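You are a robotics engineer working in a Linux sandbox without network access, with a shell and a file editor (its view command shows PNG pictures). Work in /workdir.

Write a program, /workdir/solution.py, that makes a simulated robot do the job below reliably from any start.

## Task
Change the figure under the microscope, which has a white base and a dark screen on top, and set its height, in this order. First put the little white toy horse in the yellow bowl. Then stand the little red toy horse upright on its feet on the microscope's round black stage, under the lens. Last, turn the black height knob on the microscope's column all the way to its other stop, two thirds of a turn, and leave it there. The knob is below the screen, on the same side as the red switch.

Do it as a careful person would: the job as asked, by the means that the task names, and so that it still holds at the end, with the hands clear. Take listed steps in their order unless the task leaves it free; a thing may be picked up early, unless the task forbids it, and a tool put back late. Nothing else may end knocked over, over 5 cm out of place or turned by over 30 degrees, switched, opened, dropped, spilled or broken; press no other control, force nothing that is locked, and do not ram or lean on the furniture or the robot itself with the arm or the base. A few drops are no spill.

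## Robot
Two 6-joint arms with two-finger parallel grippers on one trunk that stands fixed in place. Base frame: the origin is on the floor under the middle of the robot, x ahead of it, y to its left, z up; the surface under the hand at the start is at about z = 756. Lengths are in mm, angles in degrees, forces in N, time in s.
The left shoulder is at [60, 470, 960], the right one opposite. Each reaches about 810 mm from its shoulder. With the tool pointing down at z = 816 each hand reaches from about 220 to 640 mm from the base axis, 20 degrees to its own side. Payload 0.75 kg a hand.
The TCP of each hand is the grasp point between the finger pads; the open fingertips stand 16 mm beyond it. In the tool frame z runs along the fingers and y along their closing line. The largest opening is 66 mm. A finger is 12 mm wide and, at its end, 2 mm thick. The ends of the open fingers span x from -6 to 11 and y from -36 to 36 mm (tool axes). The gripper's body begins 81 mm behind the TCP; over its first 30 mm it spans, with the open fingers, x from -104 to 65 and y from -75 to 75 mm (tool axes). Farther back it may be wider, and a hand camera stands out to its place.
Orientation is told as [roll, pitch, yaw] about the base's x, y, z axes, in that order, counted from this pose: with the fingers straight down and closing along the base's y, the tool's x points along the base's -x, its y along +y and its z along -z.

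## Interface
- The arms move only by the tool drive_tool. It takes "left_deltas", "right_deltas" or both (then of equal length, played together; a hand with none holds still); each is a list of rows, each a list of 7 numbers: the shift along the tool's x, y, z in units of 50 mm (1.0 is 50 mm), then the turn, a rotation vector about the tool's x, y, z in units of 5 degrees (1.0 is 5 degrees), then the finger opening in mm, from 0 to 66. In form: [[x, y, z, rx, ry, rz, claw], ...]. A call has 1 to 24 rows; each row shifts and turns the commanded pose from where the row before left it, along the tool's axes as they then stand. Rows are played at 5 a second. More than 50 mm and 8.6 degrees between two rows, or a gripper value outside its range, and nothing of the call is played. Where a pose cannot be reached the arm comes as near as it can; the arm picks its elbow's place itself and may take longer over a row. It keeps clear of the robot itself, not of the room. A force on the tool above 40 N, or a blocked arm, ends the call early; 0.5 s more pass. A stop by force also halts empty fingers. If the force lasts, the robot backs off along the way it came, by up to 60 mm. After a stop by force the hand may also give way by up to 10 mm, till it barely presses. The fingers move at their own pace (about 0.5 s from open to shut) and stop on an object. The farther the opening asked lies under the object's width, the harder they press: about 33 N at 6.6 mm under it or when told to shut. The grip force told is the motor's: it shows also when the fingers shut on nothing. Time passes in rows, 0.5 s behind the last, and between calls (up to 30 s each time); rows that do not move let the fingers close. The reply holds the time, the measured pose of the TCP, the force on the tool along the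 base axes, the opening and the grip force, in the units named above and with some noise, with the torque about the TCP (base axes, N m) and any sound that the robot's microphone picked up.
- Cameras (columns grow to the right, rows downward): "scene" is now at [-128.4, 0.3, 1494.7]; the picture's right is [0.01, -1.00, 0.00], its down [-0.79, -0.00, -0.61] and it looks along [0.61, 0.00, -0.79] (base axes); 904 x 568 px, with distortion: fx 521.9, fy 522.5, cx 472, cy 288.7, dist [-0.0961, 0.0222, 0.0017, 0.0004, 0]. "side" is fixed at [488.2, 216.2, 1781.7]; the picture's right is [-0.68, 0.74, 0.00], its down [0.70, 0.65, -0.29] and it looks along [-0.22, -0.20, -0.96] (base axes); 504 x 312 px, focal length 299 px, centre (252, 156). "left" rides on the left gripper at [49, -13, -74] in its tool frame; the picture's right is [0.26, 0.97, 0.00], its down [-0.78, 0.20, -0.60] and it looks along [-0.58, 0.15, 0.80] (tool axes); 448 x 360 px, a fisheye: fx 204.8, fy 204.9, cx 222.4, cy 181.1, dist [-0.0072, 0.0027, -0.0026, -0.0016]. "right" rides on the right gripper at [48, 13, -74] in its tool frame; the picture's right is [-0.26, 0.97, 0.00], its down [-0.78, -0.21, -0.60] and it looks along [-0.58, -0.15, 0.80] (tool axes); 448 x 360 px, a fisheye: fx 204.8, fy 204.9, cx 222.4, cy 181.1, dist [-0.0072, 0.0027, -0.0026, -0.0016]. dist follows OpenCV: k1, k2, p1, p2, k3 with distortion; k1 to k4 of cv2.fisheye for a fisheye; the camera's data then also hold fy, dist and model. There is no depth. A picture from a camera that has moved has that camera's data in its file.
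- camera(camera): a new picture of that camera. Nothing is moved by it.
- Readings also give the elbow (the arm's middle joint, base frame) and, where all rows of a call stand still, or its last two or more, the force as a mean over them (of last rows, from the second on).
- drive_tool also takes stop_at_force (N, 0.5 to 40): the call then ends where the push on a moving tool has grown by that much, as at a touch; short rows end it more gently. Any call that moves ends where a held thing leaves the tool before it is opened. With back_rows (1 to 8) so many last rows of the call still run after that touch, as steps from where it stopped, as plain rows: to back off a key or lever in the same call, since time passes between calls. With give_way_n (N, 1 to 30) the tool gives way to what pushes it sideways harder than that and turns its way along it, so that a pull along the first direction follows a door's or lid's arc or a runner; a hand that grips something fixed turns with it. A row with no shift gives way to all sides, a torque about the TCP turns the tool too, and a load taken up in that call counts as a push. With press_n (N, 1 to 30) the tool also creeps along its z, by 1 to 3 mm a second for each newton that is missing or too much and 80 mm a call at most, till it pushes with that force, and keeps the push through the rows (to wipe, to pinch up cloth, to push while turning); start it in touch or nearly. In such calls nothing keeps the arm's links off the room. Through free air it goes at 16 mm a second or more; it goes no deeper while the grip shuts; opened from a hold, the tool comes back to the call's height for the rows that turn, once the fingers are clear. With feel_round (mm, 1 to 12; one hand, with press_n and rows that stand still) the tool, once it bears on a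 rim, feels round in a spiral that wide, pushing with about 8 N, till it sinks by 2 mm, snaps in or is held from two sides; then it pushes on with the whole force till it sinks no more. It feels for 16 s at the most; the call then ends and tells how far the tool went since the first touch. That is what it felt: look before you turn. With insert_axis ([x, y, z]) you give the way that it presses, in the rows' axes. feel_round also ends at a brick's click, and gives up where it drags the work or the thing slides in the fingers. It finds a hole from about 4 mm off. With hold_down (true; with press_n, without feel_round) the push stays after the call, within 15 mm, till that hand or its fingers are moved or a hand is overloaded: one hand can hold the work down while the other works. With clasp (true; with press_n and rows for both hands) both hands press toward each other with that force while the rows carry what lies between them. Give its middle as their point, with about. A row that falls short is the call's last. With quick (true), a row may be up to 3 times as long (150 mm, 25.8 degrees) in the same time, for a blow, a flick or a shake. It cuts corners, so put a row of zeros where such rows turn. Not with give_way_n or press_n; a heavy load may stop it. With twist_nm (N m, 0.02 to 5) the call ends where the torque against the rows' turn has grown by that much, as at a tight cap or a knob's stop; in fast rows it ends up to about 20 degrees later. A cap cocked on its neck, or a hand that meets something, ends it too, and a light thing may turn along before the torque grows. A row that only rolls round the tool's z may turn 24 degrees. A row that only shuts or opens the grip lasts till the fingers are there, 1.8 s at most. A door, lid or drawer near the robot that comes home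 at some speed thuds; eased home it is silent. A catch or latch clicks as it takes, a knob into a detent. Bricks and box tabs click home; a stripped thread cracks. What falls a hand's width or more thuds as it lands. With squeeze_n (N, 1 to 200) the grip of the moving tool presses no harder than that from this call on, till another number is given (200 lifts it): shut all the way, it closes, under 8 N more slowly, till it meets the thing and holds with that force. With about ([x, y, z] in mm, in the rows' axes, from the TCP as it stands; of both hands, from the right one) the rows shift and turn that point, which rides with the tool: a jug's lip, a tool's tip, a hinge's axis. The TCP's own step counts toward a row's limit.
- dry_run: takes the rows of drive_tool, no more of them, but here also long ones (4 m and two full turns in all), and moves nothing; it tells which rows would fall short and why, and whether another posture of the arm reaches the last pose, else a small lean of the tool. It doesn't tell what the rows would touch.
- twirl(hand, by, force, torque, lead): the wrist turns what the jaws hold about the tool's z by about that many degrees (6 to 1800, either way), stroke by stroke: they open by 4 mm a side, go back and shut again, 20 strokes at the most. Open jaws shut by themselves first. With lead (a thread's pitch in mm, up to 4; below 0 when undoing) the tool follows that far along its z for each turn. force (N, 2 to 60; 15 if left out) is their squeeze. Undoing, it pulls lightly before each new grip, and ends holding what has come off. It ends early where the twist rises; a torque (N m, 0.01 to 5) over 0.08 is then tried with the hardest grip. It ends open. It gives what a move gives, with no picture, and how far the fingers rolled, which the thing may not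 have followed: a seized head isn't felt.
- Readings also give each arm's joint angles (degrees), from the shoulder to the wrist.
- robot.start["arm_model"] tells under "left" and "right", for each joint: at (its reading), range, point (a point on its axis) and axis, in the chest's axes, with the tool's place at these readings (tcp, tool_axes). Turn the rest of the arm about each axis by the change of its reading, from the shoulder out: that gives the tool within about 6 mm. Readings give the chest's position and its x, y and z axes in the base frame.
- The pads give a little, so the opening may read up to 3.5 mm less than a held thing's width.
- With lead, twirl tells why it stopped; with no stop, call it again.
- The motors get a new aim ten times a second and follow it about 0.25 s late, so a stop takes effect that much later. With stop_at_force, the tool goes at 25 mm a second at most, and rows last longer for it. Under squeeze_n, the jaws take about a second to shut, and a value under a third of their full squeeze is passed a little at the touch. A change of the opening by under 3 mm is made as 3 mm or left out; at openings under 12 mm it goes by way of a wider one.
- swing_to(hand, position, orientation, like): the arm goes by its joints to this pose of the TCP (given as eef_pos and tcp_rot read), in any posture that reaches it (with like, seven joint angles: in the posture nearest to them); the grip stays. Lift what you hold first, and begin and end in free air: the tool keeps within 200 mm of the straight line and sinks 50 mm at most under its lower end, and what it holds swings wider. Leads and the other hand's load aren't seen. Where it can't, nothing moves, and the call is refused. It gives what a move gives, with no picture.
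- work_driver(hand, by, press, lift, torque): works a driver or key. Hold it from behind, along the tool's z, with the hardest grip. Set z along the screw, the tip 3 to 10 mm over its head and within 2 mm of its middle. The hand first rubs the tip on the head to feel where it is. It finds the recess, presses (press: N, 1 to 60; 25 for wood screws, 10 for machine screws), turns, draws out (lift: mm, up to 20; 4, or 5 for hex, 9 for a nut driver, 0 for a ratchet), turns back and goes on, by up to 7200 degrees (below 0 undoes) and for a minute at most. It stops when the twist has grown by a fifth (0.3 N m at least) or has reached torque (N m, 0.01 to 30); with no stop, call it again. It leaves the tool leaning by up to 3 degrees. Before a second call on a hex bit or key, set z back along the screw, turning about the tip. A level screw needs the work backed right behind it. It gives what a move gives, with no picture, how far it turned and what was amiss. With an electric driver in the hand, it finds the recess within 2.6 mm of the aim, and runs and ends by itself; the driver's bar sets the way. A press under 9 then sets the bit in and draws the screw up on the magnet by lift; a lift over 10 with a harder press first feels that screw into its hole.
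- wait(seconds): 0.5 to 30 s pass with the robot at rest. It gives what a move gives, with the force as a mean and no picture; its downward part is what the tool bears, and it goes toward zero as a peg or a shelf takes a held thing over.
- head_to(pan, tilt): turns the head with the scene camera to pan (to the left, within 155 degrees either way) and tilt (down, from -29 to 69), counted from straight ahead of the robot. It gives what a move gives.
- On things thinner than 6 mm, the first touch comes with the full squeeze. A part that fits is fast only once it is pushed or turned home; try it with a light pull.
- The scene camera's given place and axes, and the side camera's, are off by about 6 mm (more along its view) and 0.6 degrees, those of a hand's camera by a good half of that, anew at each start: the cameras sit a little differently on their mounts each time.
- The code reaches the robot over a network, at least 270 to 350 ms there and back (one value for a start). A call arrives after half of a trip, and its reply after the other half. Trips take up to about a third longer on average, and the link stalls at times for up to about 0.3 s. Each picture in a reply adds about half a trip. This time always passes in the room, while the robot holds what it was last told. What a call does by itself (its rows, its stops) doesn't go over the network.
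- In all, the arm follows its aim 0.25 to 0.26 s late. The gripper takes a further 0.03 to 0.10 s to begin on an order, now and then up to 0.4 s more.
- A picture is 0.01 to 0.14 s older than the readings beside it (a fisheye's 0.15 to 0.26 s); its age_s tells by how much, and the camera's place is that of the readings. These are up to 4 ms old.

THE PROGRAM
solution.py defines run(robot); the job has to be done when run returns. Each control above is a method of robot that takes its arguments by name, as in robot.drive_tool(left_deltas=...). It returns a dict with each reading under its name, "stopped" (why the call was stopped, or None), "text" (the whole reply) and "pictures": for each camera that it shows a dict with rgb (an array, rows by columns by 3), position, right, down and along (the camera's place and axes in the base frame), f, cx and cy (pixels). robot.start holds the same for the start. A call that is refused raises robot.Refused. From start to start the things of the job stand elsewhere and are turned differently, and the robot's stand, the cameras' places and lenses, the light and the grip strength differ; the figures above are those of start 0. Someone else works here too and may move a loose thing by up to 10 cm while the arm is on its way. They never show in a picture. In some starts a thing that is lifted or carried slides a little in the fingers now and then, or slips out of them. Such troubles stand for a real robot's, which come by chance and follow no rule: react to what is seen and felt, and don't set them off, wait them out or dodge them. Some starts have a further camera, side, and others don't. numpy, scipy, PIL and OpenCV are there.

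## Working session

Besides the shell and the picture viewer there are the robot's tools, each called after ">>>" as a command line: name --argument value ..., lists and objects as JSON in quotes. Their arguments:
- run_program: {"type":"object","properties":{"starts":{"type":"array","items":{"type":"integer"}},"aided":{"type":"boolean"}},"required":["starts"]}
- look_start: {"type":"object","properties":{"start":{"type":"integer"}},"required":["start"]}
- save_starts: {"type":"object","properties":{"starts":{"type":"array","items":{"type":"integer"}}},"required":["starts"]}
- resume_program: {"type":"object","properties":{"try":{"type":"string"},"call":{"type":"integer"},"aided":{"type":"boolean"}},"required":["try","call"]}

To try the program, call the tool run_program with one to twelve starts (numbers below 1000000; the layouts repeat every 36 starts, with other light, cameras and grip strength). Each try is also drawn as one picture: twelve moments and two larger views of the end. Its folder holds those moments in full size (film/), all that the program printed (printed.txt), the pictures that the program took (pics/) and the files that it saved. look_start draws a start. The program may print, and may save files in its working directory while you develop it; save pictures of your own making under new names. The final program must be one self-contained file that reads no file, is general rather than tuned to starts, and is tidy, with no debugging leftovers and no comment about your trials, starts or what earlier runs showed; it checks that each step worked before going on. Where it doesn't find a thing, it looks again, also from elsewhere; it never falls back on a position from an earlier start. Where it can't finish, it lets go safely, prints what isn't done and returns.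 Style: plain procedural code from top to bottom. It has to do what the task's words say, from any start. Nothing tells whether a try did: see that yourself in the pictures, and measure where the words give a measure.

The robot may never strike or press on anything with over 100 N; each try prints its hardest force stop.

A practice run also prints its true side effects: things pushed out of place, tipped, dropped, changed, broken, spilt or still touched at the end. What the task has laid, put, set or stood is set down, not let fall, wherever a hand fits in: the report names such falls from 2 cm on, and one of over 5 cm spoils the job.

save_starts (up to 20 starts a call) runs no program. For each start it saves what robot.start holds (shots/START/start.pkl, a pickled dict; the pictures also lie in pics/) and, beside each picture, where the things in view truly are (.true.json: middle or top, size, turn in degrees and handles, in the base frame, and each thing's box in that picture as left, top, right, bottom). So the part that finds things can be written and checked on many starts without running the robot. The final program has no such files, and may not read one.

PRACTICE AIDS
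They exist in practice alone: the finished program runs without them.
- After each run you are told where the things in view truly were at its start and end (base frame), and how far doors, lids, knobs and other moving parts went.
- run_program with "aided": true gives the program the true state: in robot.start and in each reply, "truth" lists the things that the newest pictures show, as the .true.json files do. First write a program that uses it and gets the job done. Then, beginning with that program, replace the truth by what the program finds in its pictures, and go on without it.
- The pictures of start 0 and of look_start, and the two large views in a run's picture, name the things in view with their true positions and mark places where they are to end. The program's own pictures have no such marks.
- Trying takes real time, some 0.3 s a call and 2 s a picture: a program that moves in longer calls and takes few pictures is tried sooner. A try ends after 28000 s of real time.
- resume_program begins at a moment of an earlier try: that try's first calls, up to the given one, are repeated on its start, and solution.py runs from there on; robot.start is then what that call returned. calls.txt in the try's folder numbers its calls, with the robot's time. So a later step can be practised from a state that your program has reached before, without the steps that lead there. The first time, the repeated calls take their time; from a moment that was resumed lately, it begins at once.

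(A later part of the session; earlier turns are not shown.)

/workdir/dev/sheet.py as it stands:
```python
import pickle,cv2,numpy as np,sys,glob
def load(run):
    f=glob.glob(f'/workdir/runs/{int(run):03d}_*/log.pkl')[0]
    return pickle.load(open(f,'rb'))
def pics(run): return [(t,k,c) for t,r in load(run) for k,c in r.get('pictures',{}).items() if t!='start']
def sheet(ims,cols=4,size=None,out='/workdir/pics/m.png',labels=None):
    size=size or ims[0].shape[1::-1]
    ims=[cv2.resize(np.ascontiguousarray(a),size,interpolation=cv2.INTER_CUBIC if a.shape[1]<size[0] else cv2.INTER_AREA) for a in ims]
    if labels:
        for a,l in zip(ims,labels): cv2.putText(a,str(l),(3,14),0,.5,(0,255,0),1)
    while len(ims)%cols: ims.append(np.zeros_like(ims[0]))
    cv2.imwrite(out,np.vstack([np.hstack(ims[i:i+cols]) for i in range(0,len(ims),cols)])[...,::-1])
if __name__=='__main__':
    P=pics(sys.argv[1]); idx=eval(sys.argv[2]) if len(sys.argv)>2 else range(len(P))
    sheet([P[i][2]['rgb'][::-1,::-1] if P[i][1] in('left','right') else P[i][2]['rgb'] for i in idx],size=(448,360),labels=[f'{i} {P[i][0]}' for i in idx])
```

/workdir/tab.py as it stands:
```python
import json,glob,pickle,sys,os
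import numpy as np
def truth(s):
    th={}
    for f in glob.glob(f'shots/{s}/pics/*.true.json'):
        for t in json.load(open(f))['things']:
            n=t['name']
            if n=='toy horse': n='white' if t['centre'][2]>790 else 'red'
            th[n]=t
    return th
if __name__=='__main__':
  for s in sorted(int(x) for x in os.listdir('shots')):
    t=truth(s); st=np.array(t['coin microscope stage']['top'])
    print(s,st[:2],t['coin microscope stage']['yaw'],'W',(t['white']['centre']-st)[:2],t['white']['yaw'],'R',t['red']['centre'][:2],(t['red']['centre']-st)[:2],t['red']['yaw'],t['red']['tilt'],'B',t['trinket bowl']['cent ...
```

```bash
cd /workdir; cat dev/t6.py; echo ------; cat dev/t7.py; echo -----; cat dev/t8.py; echo ----; cat dev/e3.py
```

```text
from vis import *
F0=dict(ax=10.5,ay=0.5,az=16,bx=.7,by=0.2,bz=15.8,th=1,cx=-25,cy=7.2,cz=-57,dx=22.4,dy=24.9,dz=-40.4,kx=19,kz=-50,kr=10,k0=6,k1=28)
def fingers(m,gap):
    g=type('g',(),m)
    blade=np.array([[g.ax,g.ay,g.az],[g.bx,g.by,g.bz],[g.ax,g.ay+g.th,g.az],[g.bx,g.by+g.th,g.bz],[g.cx,g.cy,g.cz],[g.cx,20,g.cz],[g.dx,g.dy,g.dz],[g.dx,6,g.dz],[g.dx,7,-60]],float)
    P=[blade,cyl([g.kx,g.k0,g.kz],[g.kx,g.k1,g.kz],g.kr,20),box([-17,7,-80],[22,29,-59])]
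    return [(p+[0,gap/2,0])*[1,s,1] for s in (1,-1) for p in P]
ffeat=lambda c:ndimage.gaussian_filter(c['rgb'].astype(np.float32)@np.float32([1.2,0,-.2])/255,1.)
if __name__=='__main__':
  V=[];cams={}
  def add(key,h,c,gap):
    if key not in cams:
        s=pickle.load(open(f'../shots/{key[0]}/start.pkl','rb')); T=inv(camT(s['pictures'][h]))@frame(*pose(s,h)); T=inv(T); T[:3,3]=[50.4,12.7*(1 if h=='right' else -1),-75]; T=inv(T); cams[key]=[T,T,len(cams)]
    ok=np.zeros((360,448),np.float32); cv2.circle(ok,(222,181),215,1,-1); ok[300:]=0
    V.append(dict(key=key,c=c,gap=gap,F=ffeat(c),ok=ok))
  for i in range(26):
    s=pickle.load(open(f'../shots/{i}/start.pkl','rb'))
    for h in('left','right'): add((i,h),h,s['pictures'][h],s[h+'_finger_gap'])
  for t,h,c in pics(8): add((2,h),h,c,max(0,int(t[3:])-.1))
  P=pics(3); add((0,'right'),'right',P[5][2],19.9); add((0,'right'),'right',P[6][2],0)
  m=dict(F0); free=[k for k in m if k not in('cz','dz','th','ax','az','kr','k0')]; n=len(free); W=np.array([1,.2,0]*2)
  for r in [16]*4+[10]*4+[6]*4+[3]*6:
    N=n+6*len(cams); H=np.zeros((N,N)); b=np.zeros(N); ws=[];es=[]
    for v in V:
        c=v['c']; parts=fingers(m,v['gap']); T,T0,j=cams[v['key']]
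        C,polys=contour(c,parts,T); keep=samp(v['ok'],C['uv'])>.9
        for k,p in enumerate(polys):
            keep&=(C['k']==k)|np.array([cv2.pointPolygonTest(p.astype(np.float32),tuple(u),False)<0 for u in C['uv']])
        C={k:x[keep] for k,x in C.items()}; v['C']=C
        d,g=search(v['F'],C['uv'],C['n'],-np.ones(len(C['k'])),r); off=np.r_[0,np.cumsum([len(p) for p in parts])]
        f=lambda Y:((proj_cam(c,Y)-C['uv'])*C['n']).sum(1)/.01
        J=np.zeros((len(d),N))
        for i,k in enumerate(free):
            D=(np.vstack(fingers({**m,k:m[k]+.01},v['gap']))-np.vstack(parts)); J[:,i]=f(C['Y']+(D[off[C['k']]+C['a']]*(1-C['w'])+D[off[C['k']]+C['b']]*C['w'])@T[:3,:3].T)
        for i,e in enumerate(np.eye(6)): J[:,n+6*j+i]=f(ap(twist(e*.01,np.zeros(3)),C['Y']))
        w=np.clip(g/.08,0,1)**2*W[C['k']]/(1+(d/(r/2))**2)**2; H+=J.T@(J*w[:,None]); b+=J.T@(w*d); ws.append(w.sum()); es.append((w*d*d).sum())
    H[:n,:n]+=np.eye(n)*.3
    for T,T0,j in cams.values():
        E=T@inv(T0); x0=np.r_[E[:3,3],logr(E[:3,:3])]; L=1/np.array([2,2,3,.25,.25,.25])**2; s=slice(n+6*j,n+6*j+6); H[s,s]+=np.diag(L); b[s]-=L*x0
    x=np.linalg.solve(H,b)
    for i,k in enumerate(free): m[k]+=x[i]
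    for cm in cams.values(): cm[0]=twist(x[n+6*cm[2]:][:6],np.zeros(3))@cm[0]
  print('rms',(sum(es)/sum(ws))**.5,min(ws),np.median(ws)); print({k:round(float(v),1) for k,v in m.items()}); pickle.dump((m,cams),open('f.pkl','wb'))
  for h in('left','right'):
    X=np.array([np.r_[inv(T)[:3,3],logr((T@inv(T0))[:3,:3])] for k,(T,T0,j) in cams.items() if k[1]==h]); print(h,X.mean(0),X.std(0),abs(X-X.mean(0)).max(0),X[2])
  sheet([draw(V[i]['c'],[V[i]['C']['uv']],2)[200:] for i in (3,14,54,62)],cols=2)
------
from vis import *
H0=dict(a=20.5,b=8.5,c=8.5,z=21,lx=12,ly=4.5,lr=2.5,lt=20,n0x=15,n0z=24,n1x=22,n1z=38,nr=3.3,hx=25,hz=39,ha=7,hb=3.5,hc=3.5,ex=21,ey=3,ez=43,er=1.5)
def horse(m):
    g=type('g',(),m)
    return [B2*[g.a,g.b,g.c]+[0,0,g.z]]+[cyl([sx*g.lx,sy*g.ly,0],[sx*g.lx,sy*g.ly,g.lt],g.lr,16) for sx in(1,-1) for sy in(1,-1)]+[cyl([g.n0x,0,g.n0z],[g.n1x,0,g.n1z],g.nr,16),B2*[g.ha,g.hb,g.hc]+[g.hx,0,g.hz]]+[B1*g.er+[g.ex,s*g.ey,g.ez] for s in(1,-1)]
def red(c):
    a=ndimage.gaussian_filter(c['rgb'].astype(np.float32),(.6,.6,0)); return np.clip((a[...,0]-1.6*a[...,1]+.6*a[...,2])/(a[...,0]+25),0,1)
if __name__=='__main__':
  V=[]
  for run,idx,W in ((4,range(2,11),frame([347,-273,756],Rz(11))),(5,range(13,17),frame([393,-300,756],Rz(56)))):
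    P=pics(run); W=W@frame([-5.5,0,0])
    for i in idx:
        t,h,c=P[i]; T=inv(camT(c))@W; F=red(c); n,L,S,ce=cv2.connectedComponentsWithStats((F>.38).astype(np.uint8))
        M=np.zeros(F.shape,np.uint8); [cv2.fillPoly(M,[p.round().astype(np.int32)],1) for p in contour(c,horse(H0),T,1)[1]]; u=np.argwhere(M).mean(0)[::-1]
        k=min([k for k in range(1,n) if S[k,4]>200],key=lambda k:np.linalg.norm(ce[k]-u)); Rc=camRt(c)[0]
        a,b=rays(c,u)@Rc,rays(c,ce[k])@Rc; T=frame([0,0,0],rv(np.degrees(np.cross(a,b))))@T; T[:3,3]*=(M.sum()*.9/S[k,4])**.5
        V.append(dict(c=c,F=ndimage.gaussian_filter(F,.5),ok=np.ones(F.shape),T=T,about=ap(T,[0,0,21]),W=W,run=run,i=i))
  POL=np.ones(9);WT=np.ones(9)
  m=joint(horse,H0,[],V,POL,WT,[8]*4+[5]*3)
  m=joint(horse,H0,[k for k in H0 if k not in('a','n0z','n1z')],V,POL,WT,[6]*4+[4]*5+[2.5]*6)
  print({k:round(float(v),1) for k,v in m.items()}); X=np.vstack(horse(m)); print(X.min(0),X.max(0)); pickle.dump((m,[(v['run'],v['i'],v['T'],v['W']) for v in V]),open('h.pkl','wb'))
  ims=[]
  for v in V[:12]:
    u=(proj_cam(v['c'],ap(v['T'],[5,0,22]))*4).astype(int); ims.append(cv2.getRectSubPix(draw(v['c'],[v['C']['uv']],4),(440,440),tuple(map(float,u)))[::-1,::-1])
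  sheet(ims,cols=6,size=(280,280))
  a=cv2.imread('../pics/m.png'); b=cv2.imread('../pics/m2.png')[520:]; cv2.imwrite('../pics/m.png',np.vstack([a,cv2.resize(b,(1680,488))]))
-----
from vis import *
from scipy.optimize import least_squares
P=pics(5); W=frame([491.2,-27.4,756],Rz(-29.6)); m=pickle.load(open('m.pkl','rb')); parts=scope(m); pl=[planes(p) for p in parts]
fm,cams=pickle.load(open('f.pkl','rb')); st=load(5)[0][1]; J=[0,1,3,4,5,6]
hm,HV=pickle.load(open('h.pkl','rb'))
for i in range(1,22):
    t,h,c=P[i]; T0=inv(camT(c))@W; ok=okmask(c,h)
    if t[0]=='h':
        _,_,T,W2=[v for v in HV if v[:2]==(5,i)][0]; T=T.copy(); T[:3,3]*=.975; true=W2@inv(T)@cams[(2,h)][0]
    else:
        T=coarse(c,parts,pl,T0,ok); T,C,d,w=refine(c,parts,pl,T,ok,T0,[16]*3+[6]*3,np.array([0,0,90.]),radii=(12,12,10,10,10,7,7,5,4,3,2.5,2.5))
        true=W@inv(T)@cams[(2,h)][0]
    read=camT(c)@inv(camT(st['pictures'][h]))@frame(*pose(st,h)); b=1 if h=='right' else 0
    q=aik(h,read[:3,3],read[:3,:3])[b]; qt=aik(h,true[:3,3],true[:3,:3])[b]
    print('%-12s'%t,q[J].round(),(qt-q)[J].round(1),(true[:3,3]-read[:3,3]).round(1),logr(true[:3,:3]@read[:3,:3].T).round(1),'tool',logr(read[:3,:3].T@true[:3,:3]).round(1))
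----
def run(robot):
    d=D(robot); rng=np.random.default_rng(0); data=[]
    import builtins; pr=builtins.print; builtins.print=lambda *a,**k:None
    try:
        d.go('right',[300,-300,1020],R0); d.go('left',[300,300,1020],R0)
        for h,s in (('right',1),('left',-1)):
            jmove(d,h,[480,-300*s,1080],aim(25*s,-20))
            for g in (66,50,34,18,0,66):
                d.go(h,*d.cmd[h],gap=g,hold=3); d.pic(h,f'gap{g}')
            for p,R in (([430,-280*s,900],aim(60*s,25)),([330,-200*s,900],aim(90*s,25)),([520,-280*s,900],aim(20*s,15))):
                p=np.array(p,float); mv(d,h,p,R)
                for i in range(22):
                    sc=[20,8,4][i%3]
                    p2=p+np.clip(d.cmd[h][0]-p+rng.normal(0,sc,3),-35,35); R2=rv(rng.normal(0,1.5,3))@R
                    r=d.go(h,p2,R2,hold=0); data.append((h,p2,R2,r,0))
                    if i%3==0: r=d.go(h,p2,R2,hold=0); data.append((h,p2,R2,r,1))
            mv(d,h,[400,-330*s,950],aim(20*s,15))
    finally:
        builtins.print=pr; dump(); pickle.dump(data,open('fr.pkl','wb'))
```

View /workdir/start0/pics/000_scene.png

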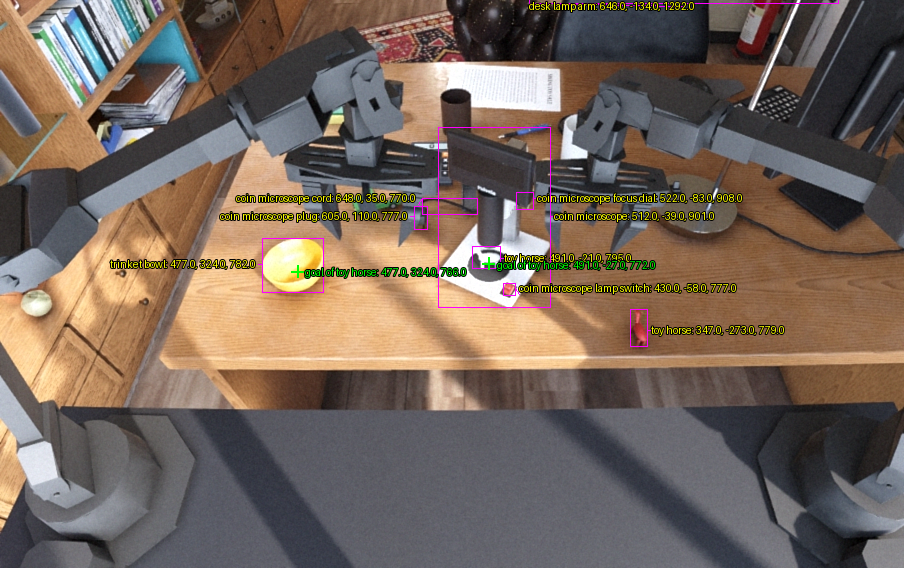

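```bash
cd /workdir/dev; python sheet.py 5 "range(0,20)"; cd ..; python tab.py; cat shots/2/pics/000_scene.true.json | head -c 3000
```

```text
0 [491. -27.] -120.0 W [0. 6.] 90.0 R [347.0, -273.0] [-144. -246.] 11.0 0 B [477.0, 324.0] [-14. 351.]
1 [441. -77.] -120.0 W [0. 5.] 90.0 R [466.0, -240.0] [  25. -163.] -62.0 0 B [361.0, 217.0] [-80. 294.]
2 [491. -27.] -120.0 W [0. 5.] 90.0 R [393.0, -300.0] [ -98. -273.] 56.0 0 B [455.0, 268.0] [-36. 295.]
3 [491. -27.] -120.0 W [0. 5.] 90.0 R [379.0, -269.0] [-112. -242.] 152.0 0 B [468.0, 282.0] [-23. 309.]
4 [391. -27.] -120.0 W [0. 5.] 90.0 R [421.0, -386.0] [  30. -359.] 29.0 0 B [307.0, 212.0] [-84. 239.]
5 [441. -27.] -120.0 W [0. 5.] 90.0 R [313.0, -202.0] [-128. -175.] -120.0 0 B [379.0, 192.0] [-62. 219.]
6 [441. -27.] -120.0 W [0. 5.] 90.0 R [401.0, -264.0] [ -40. -237.] -152.0 0 B [458.0, 249.0] [ 17. 276.]
7 [441. -77.] -120.0 W [0. 5.] 90.0 R [352.0, -376.0] [ -89. -299.] 119.0 0 B [424.0, 136.0] [-17. 213.]
8 [441. -27.] -120.0 W [0. 5.] 90.0 R [367.0, -225.0] [ -74. -198.] -134.0 0 B [343.0, 255.0] [-98. 282.]
9 [441. -77.] -120.0 W [0. 5.] 90.0 R [380.0, -340.0] [ -61. -263.] -55.0 0 B [353.0, 128.0] [-88. 205.]
10 [491. -77.] -120.0 W [0. 5.] 90.0 R [385.0, -344.0] [-106. -267.] -167.0 0 B [415.0, 194.0] [-76. 271.]
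11 [441.  23.] -120.0 W [0. 5.] 90.0 R [442.0, -199.0] [   1. -222.] 124.0 0 B [349.0, 306.0] [-92. 283.]
12 [491. -27.] -120.0 W [0. 5.] 90.0 R [411.0, -363.0] [ -80. -336.] 56.0 0 B [422.0, 187.0] [-69. 214.]
13 [491.  23.] -120.0 W [0. 5.] 90.0 R [378.0, -260.0] [-113. -283.] -178.0 0 B [447.0, 269.0] [-44. 246.]
14 [491. -27.] -120.0 W [0. 6.] 90.0 R [486.0, -331.0] [  -5. -304.] 74.0 0 B [463.0, 241.0] [-28. 268.]
15 [491. -27.] -120.0 W [0. 5.] 90.0 R [468.0, -280.0] [ -23. -253.] -132.0 0 B [440.0, 292.0] [-51. 319.]
16 [441. -27.] -120.0 W [0. 5.] 90.0 R [335.0, -333.0] [-106. -306.] -38.0 0 B [334.0, 216.0] [-107.  243.]
17 [441.  23.] -120.0 W [0. 5.] 90.0 R [467.0, -295.0] [  26. -318.] 157.0 0 B [367.0, 360.0] [-74. 337.]
18 [441. -27.] -120.0 W [0. 5.] 90.0 R [389.0, -192.0] [ -52. -165.] -74.0 0 B [426.0, 257.0] [-15. 284.]
19 [441. -27.] -120.0 W [0. 5.] 90.0 R [387.0, -246.0] [ -54. -219.] 138.0 0 B [387.0, 274.0] [-54. 301.]
20 [441. -77.] -120.0 W [0. 5.] 90.0 R [448.0, -253.0] [   7. -176.] -49.0 0 B [393.0, 113.0] [-48. 190.]
21 [441. -27.] -120.0 W [0. 5.] 90.0 R [410.0, -315.0] [ -31. -288.] -132.0 0 B [406.0, 147.0] [-35. 174.]
22 [491. -27.] -120.0 W [0. 5.] 90.0 R [412.0, -234.0] [ -79. -207.] -66.0 0 B [442.0, 208.0] [-49. 235.]
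23 [441. -27.] -120.0 W [0. 5.] 90.0 R [455.0, -296.0] [  14. -269.] -113.0 0 B [412.0, 267.0] [-29. 294.]
24 [491.  23.] -120.0 W [0. 5.] 90.0 R [526.0, -154.0] [  35. -177.] 75.0 0 B [526.0, 276.0] [ 35. 253.]
25 [441. -27.] -120.0 W [0. 5.] 90.0 R [484.0, -345.0] [  43. -318.] -118.0 0 B [419.0, 202.0] [-22. 229.]
{"time_s": 0.0, "things": [{"name": "toy horse", "centre": [491.0, -22.0, 795.0], "size": [52.0, 17.0, 45.0], "yaw": 90.0, "tilt": 0, "foot_top_z": [772.0, 817.0], "box": [501, 308, 525, 328]}, {"name": "trinket bowl", "centre": [455.0, 268.0, 782.0], "size": [110.0, 107.0, 51.0], "yaw": -34.0, "tilt": 0, "foot_top_z": [756.0, 807.0], "box": [341, 298, 396, 346]}, {"name": "toy horse", "centre": [393.0, -300.0, 779.0], "size": [52.0, 17.0, 45.0], "yaw": 56.0, "tilt": 0, "foot_top_z": [756.0, 801.0], "box": [646, 357, 669, 385]}, {"name": "coin microscope stage", "top": [491.0, -27.0, 772.0], "size": [40.0, 40.0], "yaw": -120.0}, {"name": "coin microscope focus dial", "centre": [522.0, -83.0, 908.0], "handles": [[519.0, -89.0, 908.0]], "moves": "turns", "axis": [0.49, 0.87, 0.0], "pivot": [526.0, -76.0, 908.0], "now": 0.0, "shut_open": [0.0, 240.0]}, {"name": "coin microscope", "centre": [512.0, -40.0, 901.0], "size": [150.0, 170.0, 290.0], "yaw": -120.0, "tilt": 0, "foot_top_z": [756.0, 1046.0], "box": [470, 205, 569, 364]}, {"name": "coin microscope lamp switch", "centre": [430.0, -59.0, 777.0], "handles": [[428.0, -57.0, 786.0]], "moves": "turns", "axis": [0.49, 0.87, 0.0], "pivot": [432.0, -60.0, 772.0], "now": -0.0, "shut_open": [0.0, 40.0], "box": [526, 342, 537, 353]}, {"name": "coin microscope plug", "centre": [605.0, 110.0, 777.0], "size": [36.0, 40.0, 43.0], "yaw": 89.0, "tilt": 12, "foot_top_z": [752.0, 802.0], "box": [447, 267, 464, 289]}, {"name":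 "desk lamp arm", "centre": [646.0, -134.0, 1292.0], "handles": [[669.0, -330.0, 1328.0]], "moves": "turns", "axis": [-1.0, 0.0, 0.0], "pivot": [655.0, -485.0, 1224.0], "now": 0.1, "shut_open": [-15.0, 35.0], "box": [540, -30, 832, 117]}, {"name": "coin microscope cord", "centre": [648.0, 35.0, 770.0], "corners": [[615.0, -40.0, 766.0], [626.0, -43.0, 763.0], [663.0, 100.0, 776.0], [637.0, 109.0, 781.0]], "top_z": 781.0, "box": [458, 261, 509, 278]}, {"name": "model lorry", "centre": [670.0, 200.0, 776.0], "size": [95.0, 44.0, 41.0], "yaw": 110.0, "tilt": 0, "foot_top_z": [756.0, 797.0], "box": [406, 269, 416, 274]}]}
```

View /workdir/pics/m.png

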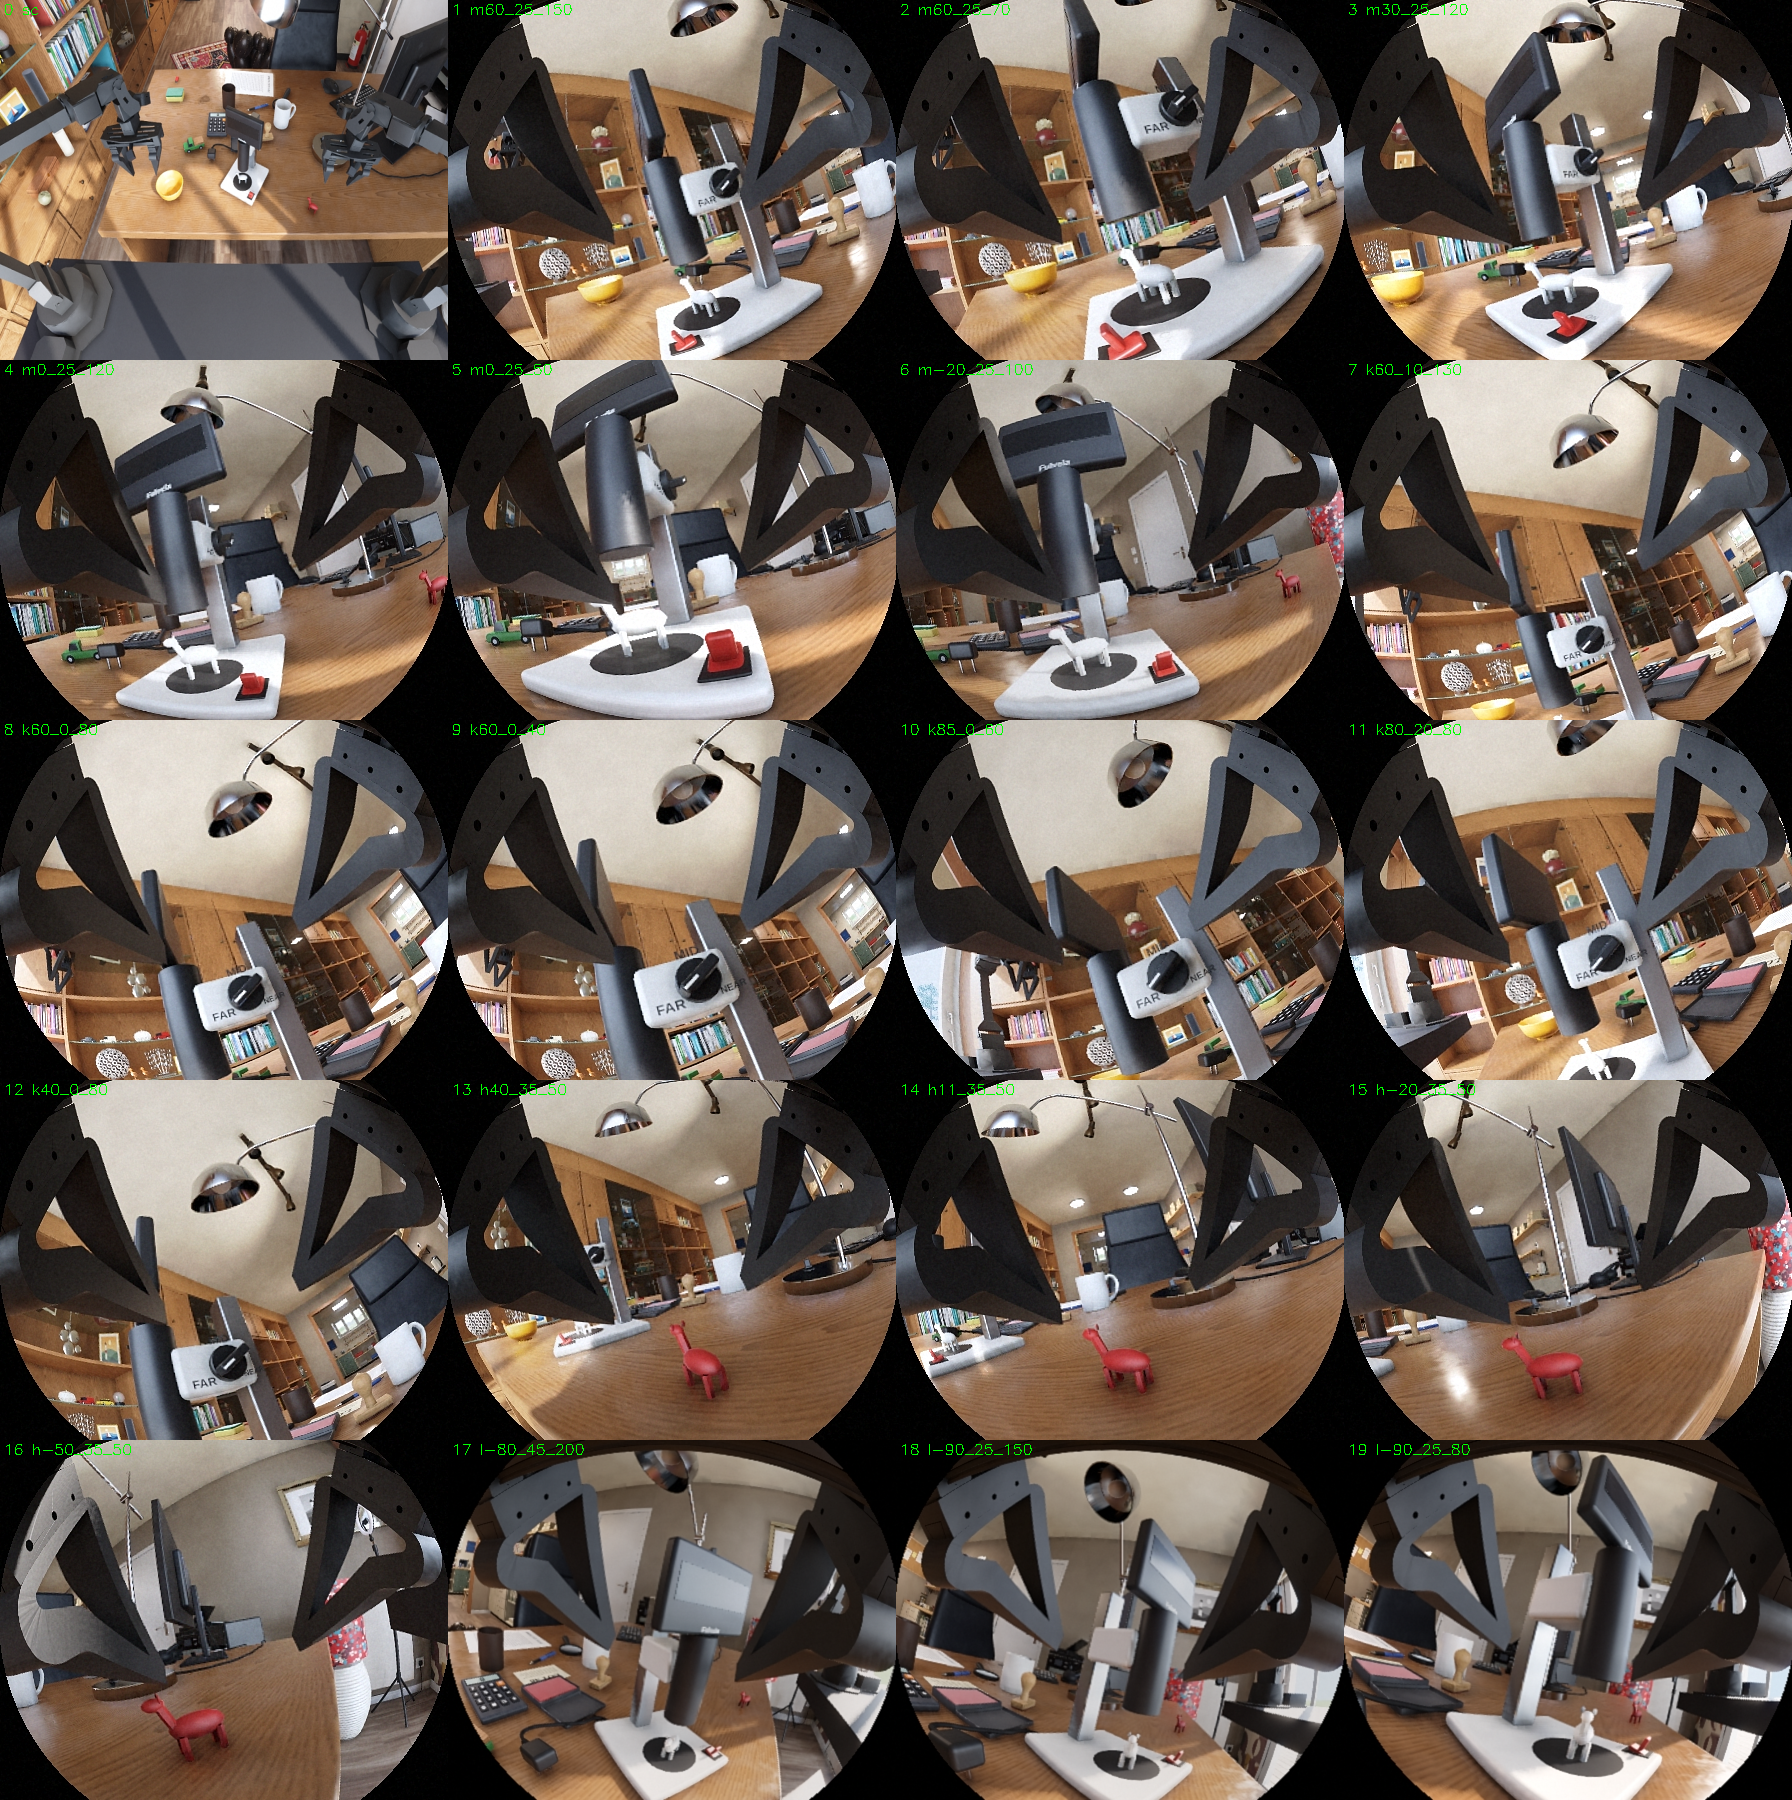

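```bash
cd /workdir/dev; python - <<'E'
import pickle,numpy as np
np.set_printoptions(precision=1,suppress=True,linewidth=200)
A=[]
for i in range(26):
    s=pickle.load(open(f'../shots/{i}/start.pkl','rb'))
    A.append(np.r_[s['chest position'],s['left_eef_pos'],s['right_eef_pos'],s['left_tcp_rot'],s['right_tcp_rot'],s['head pan, tilt'],s['pictures']['scene']['position']])
A=np.array(A); print(A.min(0)); print(A.max(0))
print(s.keys()); print(s['arm_model']['left']['range'],s['arm_model']['right']['range'])
for k,c in s['pictures'].items(): print(k,{a:b for a,b in c.items() if a!='rgb'})
print({k:round(float(v),1) for k,v in pickle.load(open('m.pkl','rb')).items()})
print({k:round(float(v),1) for k,v in pickle.load(open('h.pkl','rb'))[0].items()})
print({k:round(float(v),1) for k,v in pickle.load(open('f.pkl','rb'))[0].items()})
import scipy,cv2; print(scipy.__version__,cv2.__version__,np.__version__)
from sheet import *
for r in (3,4,5,8): print(r,[(i,t,k) for i,(t,k,c) in enumerate(pics(r))])
sheet([pickle.load(open(f'../shots/{i}/start.pkl','rb'))['pictures']['scene']['rgb'] for i in (1,4,7,10,13,17,20,22,24)],cols=3,size=(600,377))
E
```

```text
[  -0.2   -0.2  959.9  270.5   36.9 1011.8  275.9 -286.9 1012.3    0.5    0.2   -0.1   -0.8    0.3   -0.1  -17.6   38.6 -144.2  -20.5 1479.7]
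[   0.2    0.2  960.2  367.4  198.5 1094.7  390.9  -89.5 1142.1    0.8    0.6    0.1   -0.3    0.6    0.2   17.9   64.  -116.5   26.8 1514.8]
dict_keys(['stopped', 'text', 'time', 'left_eef_pos', 'left_tcp_rot', 'left_ft_force', 'left_moment', 'left_finger_gap', 'left_gripper_force', 'left_joint angles', 'left_elbow', 'right_eef_pos', 'right_tcp_rot', 'right_ft_force', 'right_moment', 'right_finger_gap', 'right_gripper_force', 'right_joint angles', 'right_elbow', 'chest position', 'chest axes', 'head pan, tilt', 'pictures', 'arm_model'])
[[-175.0, 175.0], [-104.0, 70.0], [0.0, 0.0], [2.0, 178.0], [-175.0, 175.0], [-105.0, 126.0], [-175.0, 175.0]] [[-175.0, 175.0], [-104.0, 70.0], [0.0, 0.0], [2.0, 178.0], [-175.0, 175.0], [-105.0, 126.0], [-175.0, 175.0]]
scene {'position': array([-132.3,   -5.7, 1490.1]), 'right': array([-0.1, -1. ,  0. ]), 'down': array([-0.8,  0.1, -0.6]), 'along': array([ 0.6, -0. , -0.8]), 'f': 472.0, 'cx': 472.0, 'cy': 288.7, 'fy': 472.5, 'dist': array([-0.1,  0. ,  0. ,  0. ,  0. ]), 'model': 'radial', 'age_s': 0.025}
right {'position': array([ 326.1, -172.7, 1088.1]), 'right': array([ 0.3,  1. , -0. ]), 'down': array([ 0.8, -0.2,  0.6]), 'along': array([ 0.6, -0.2, -0.8]), 'f': 204.8, 'cx': 222.4, 'cy': 181.1, 'fy': 204.9, 'dist': array([-0.,  0., -0., -0.]), 'model': 'fisheye', 'age_s': 0.217}
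left {'position': array([ 236. ,   44.4, 1137.9]), 'right': array([-0.3,  1. ,  0. ]), 'down': array([0.8, 0.2, 0.6]), 'along': array([ 0.6,  0.2, -0.8]), 'f': 204.8, 'cx': 222.4, 'cy': 181.1, 'fy': 204.9, 'dist': array([-0.,  0., -0., -0.]), 'model': 'fisheye', 'age_s': 0.204}
side {'position': array([1137.3,  556. , 1615.5]), 'right': array([-0.6,  0.8,  0. ]), 'down': array([ 0.5,  0.4, -0.8]), 'along': array([-0.6, -0.5, -0.6]), 'f': 428.6, 'cx': 252.0, 'cy': 156.0, 'age_s': 0.072}
{'bu0': -60.0, 'bu1': 109.8, 'bv': 75.0, 'bz': 16.4, 'br': 6.4, 'sr': 39.3, 'tr': 21.3, 't0': 85.1, 't1': 199.0, 'cu0': 11.8, 'cu1': 81.2, 'cv': 24.1, 'cz0': 130.1, 'cz1': 174.3, 'kr': 15.3, 'kh': 7.0, 'pu': 14.3, 'pv': 10.4, 'co0': 72.4, 'co1': 96.7, 'cov': 13.6, 'coz': 228.0, 'sv': 69.3, 'su': -5.7, 'sz': 244.5, 'sh': 44.2, 'st': 8.2, 'sa': -0.1}
{'a': 20.5, 'b': 8.6, 'c': 9.0, 'z': 20.9, 'lx': 13.2, 'ly': 5.7, 'lr': 2.9, 'lt': 16.7, 'n0x': 15.6, 'n0z': 24.0, 'n1x': 21.2, 'n1z': 38.0, 'nr': 3.6, 'hx': 25.5, 'hz': 41.7, 'ha': 7.3, 'hb': 4.3, 'hc': 4.4, 'ex': 21.8, 'ey': 4.9, 'ez': 46.4, 'er': 1.3}
{'ax': 10.5, 'ay': 0.5, 'az': 16.0, 'bx': 0.8, 'by': 0.1, 'bz': 15.7, 'th': 1.0, 'cx': -25.3, 'cy': 7.3, 'cz': -57.0, 'dx': 22.4, 'dy': 24.8, 'dz': -40.4, 'kx': 19.8, 'kz': -50.8, 'kr': 10.0, 'k0': 6.0, 'k1': 25.7}
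1.16.1 4.12.0 2.3.5
3 [(0, 's1', 'scene'), (1, 's1', 'side'), (2, 's1', 'left'), (3, 's2', 'scene'), (4, 's2', 'side'), (5, 's2', 'right'), (6, 's3', 'right')]
4 [(0, 'sc', 'scene'), (1, 'h10_90_120', 'right'), (2, 'h10_90_40', 'right'), (3, 'h55_90_35', 'right'), (4, 'h100_90_35', 'right'), (5, 'h100_70_35', 'right'), (6, 'h100_50_35', 'right'), (7, 'h100_35_40', 'right'), (8, 'h70_35_40', 'right'), (9, 'h40_35_45', 'right'), (10, 'h11_35_50', 'right'), (11, 'h11_35_100', 'right'), (12, 'm60_25_150', 'right'), (13, 'm60_25_80', 'right'), (14, 'm30_25_120', 'right'), (15, 'm0_25_120', 'right'), (16, 'm0_25_60', 'right'), (17, 'm-20_25_100', 'right'), (18, 'k60_10_130', 'right'), (19, 'k60_0_80', 'right'), (20, 'k60_0_40', 'right'), (21, 'k80_0_60', 'right'), (22, 'k80_20_80', 'right'), (23, 'l-60_45_200', 'left'), (24, 'l-60_25_150', 'left'), (25, 'l-90_25_150', 'left'), (26, 'l-90_25_80', 'left'), (27, 'l-90_25_55', 'left'), (28, 'l-60_25_70', 'left'), (29, 'sc2', 'scene')]
5 [(0, 'sc', 'scene'), (1, 'm60_25_150', 'right'), (2, 'm60_25_70', 'right'), (3, 'm30_25_120', 'right'), (4, 'm0_25_120', 'right'), (5, 'm0_25_50', 'right'), (6, 'm-20_25_100', 'right'), (7, 'k60_10_130', 'right'), (8, 'k60_0_80', 'right'), (9, 'k60_0_40', 'right'), (10, 'k85_0_60', 'right'), (11, 'k80_20_80', 'right'), (12, 'k40_0_80', 'right'), (13, 'h40_35_50', 'right'), (14, 'h11_35_50', 'right'), (15, 'h-20_35_50', 'right'), (16, 'h-50_35_50', 'right'), (17, 'l-80_45_200', 'left'), (18, 'l-90_25_150', 'left'), (19, 'l-90_25_80', 'left'), (20, 'l-90_25_55', 'left'), (21, 'l-75_25_70', 'left'), (22, 'sc2', 'scene')]
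8 [(0, 'gap66', 'right'), (1, 'gap50', 'right'), (2, 'gap34', 'right'), (3, 'gap18', 'right'), (4, 'gap0', 'right'), (5, 'gap66', 'right'), (6, 'gap66', 'left'), (7, 'gap50', 'left'), (8, 'gap34', 'left'), (9, 'gap18', 'left'), (10, 'gap0', 'left'), (11, 'gap66', 'left')]
```

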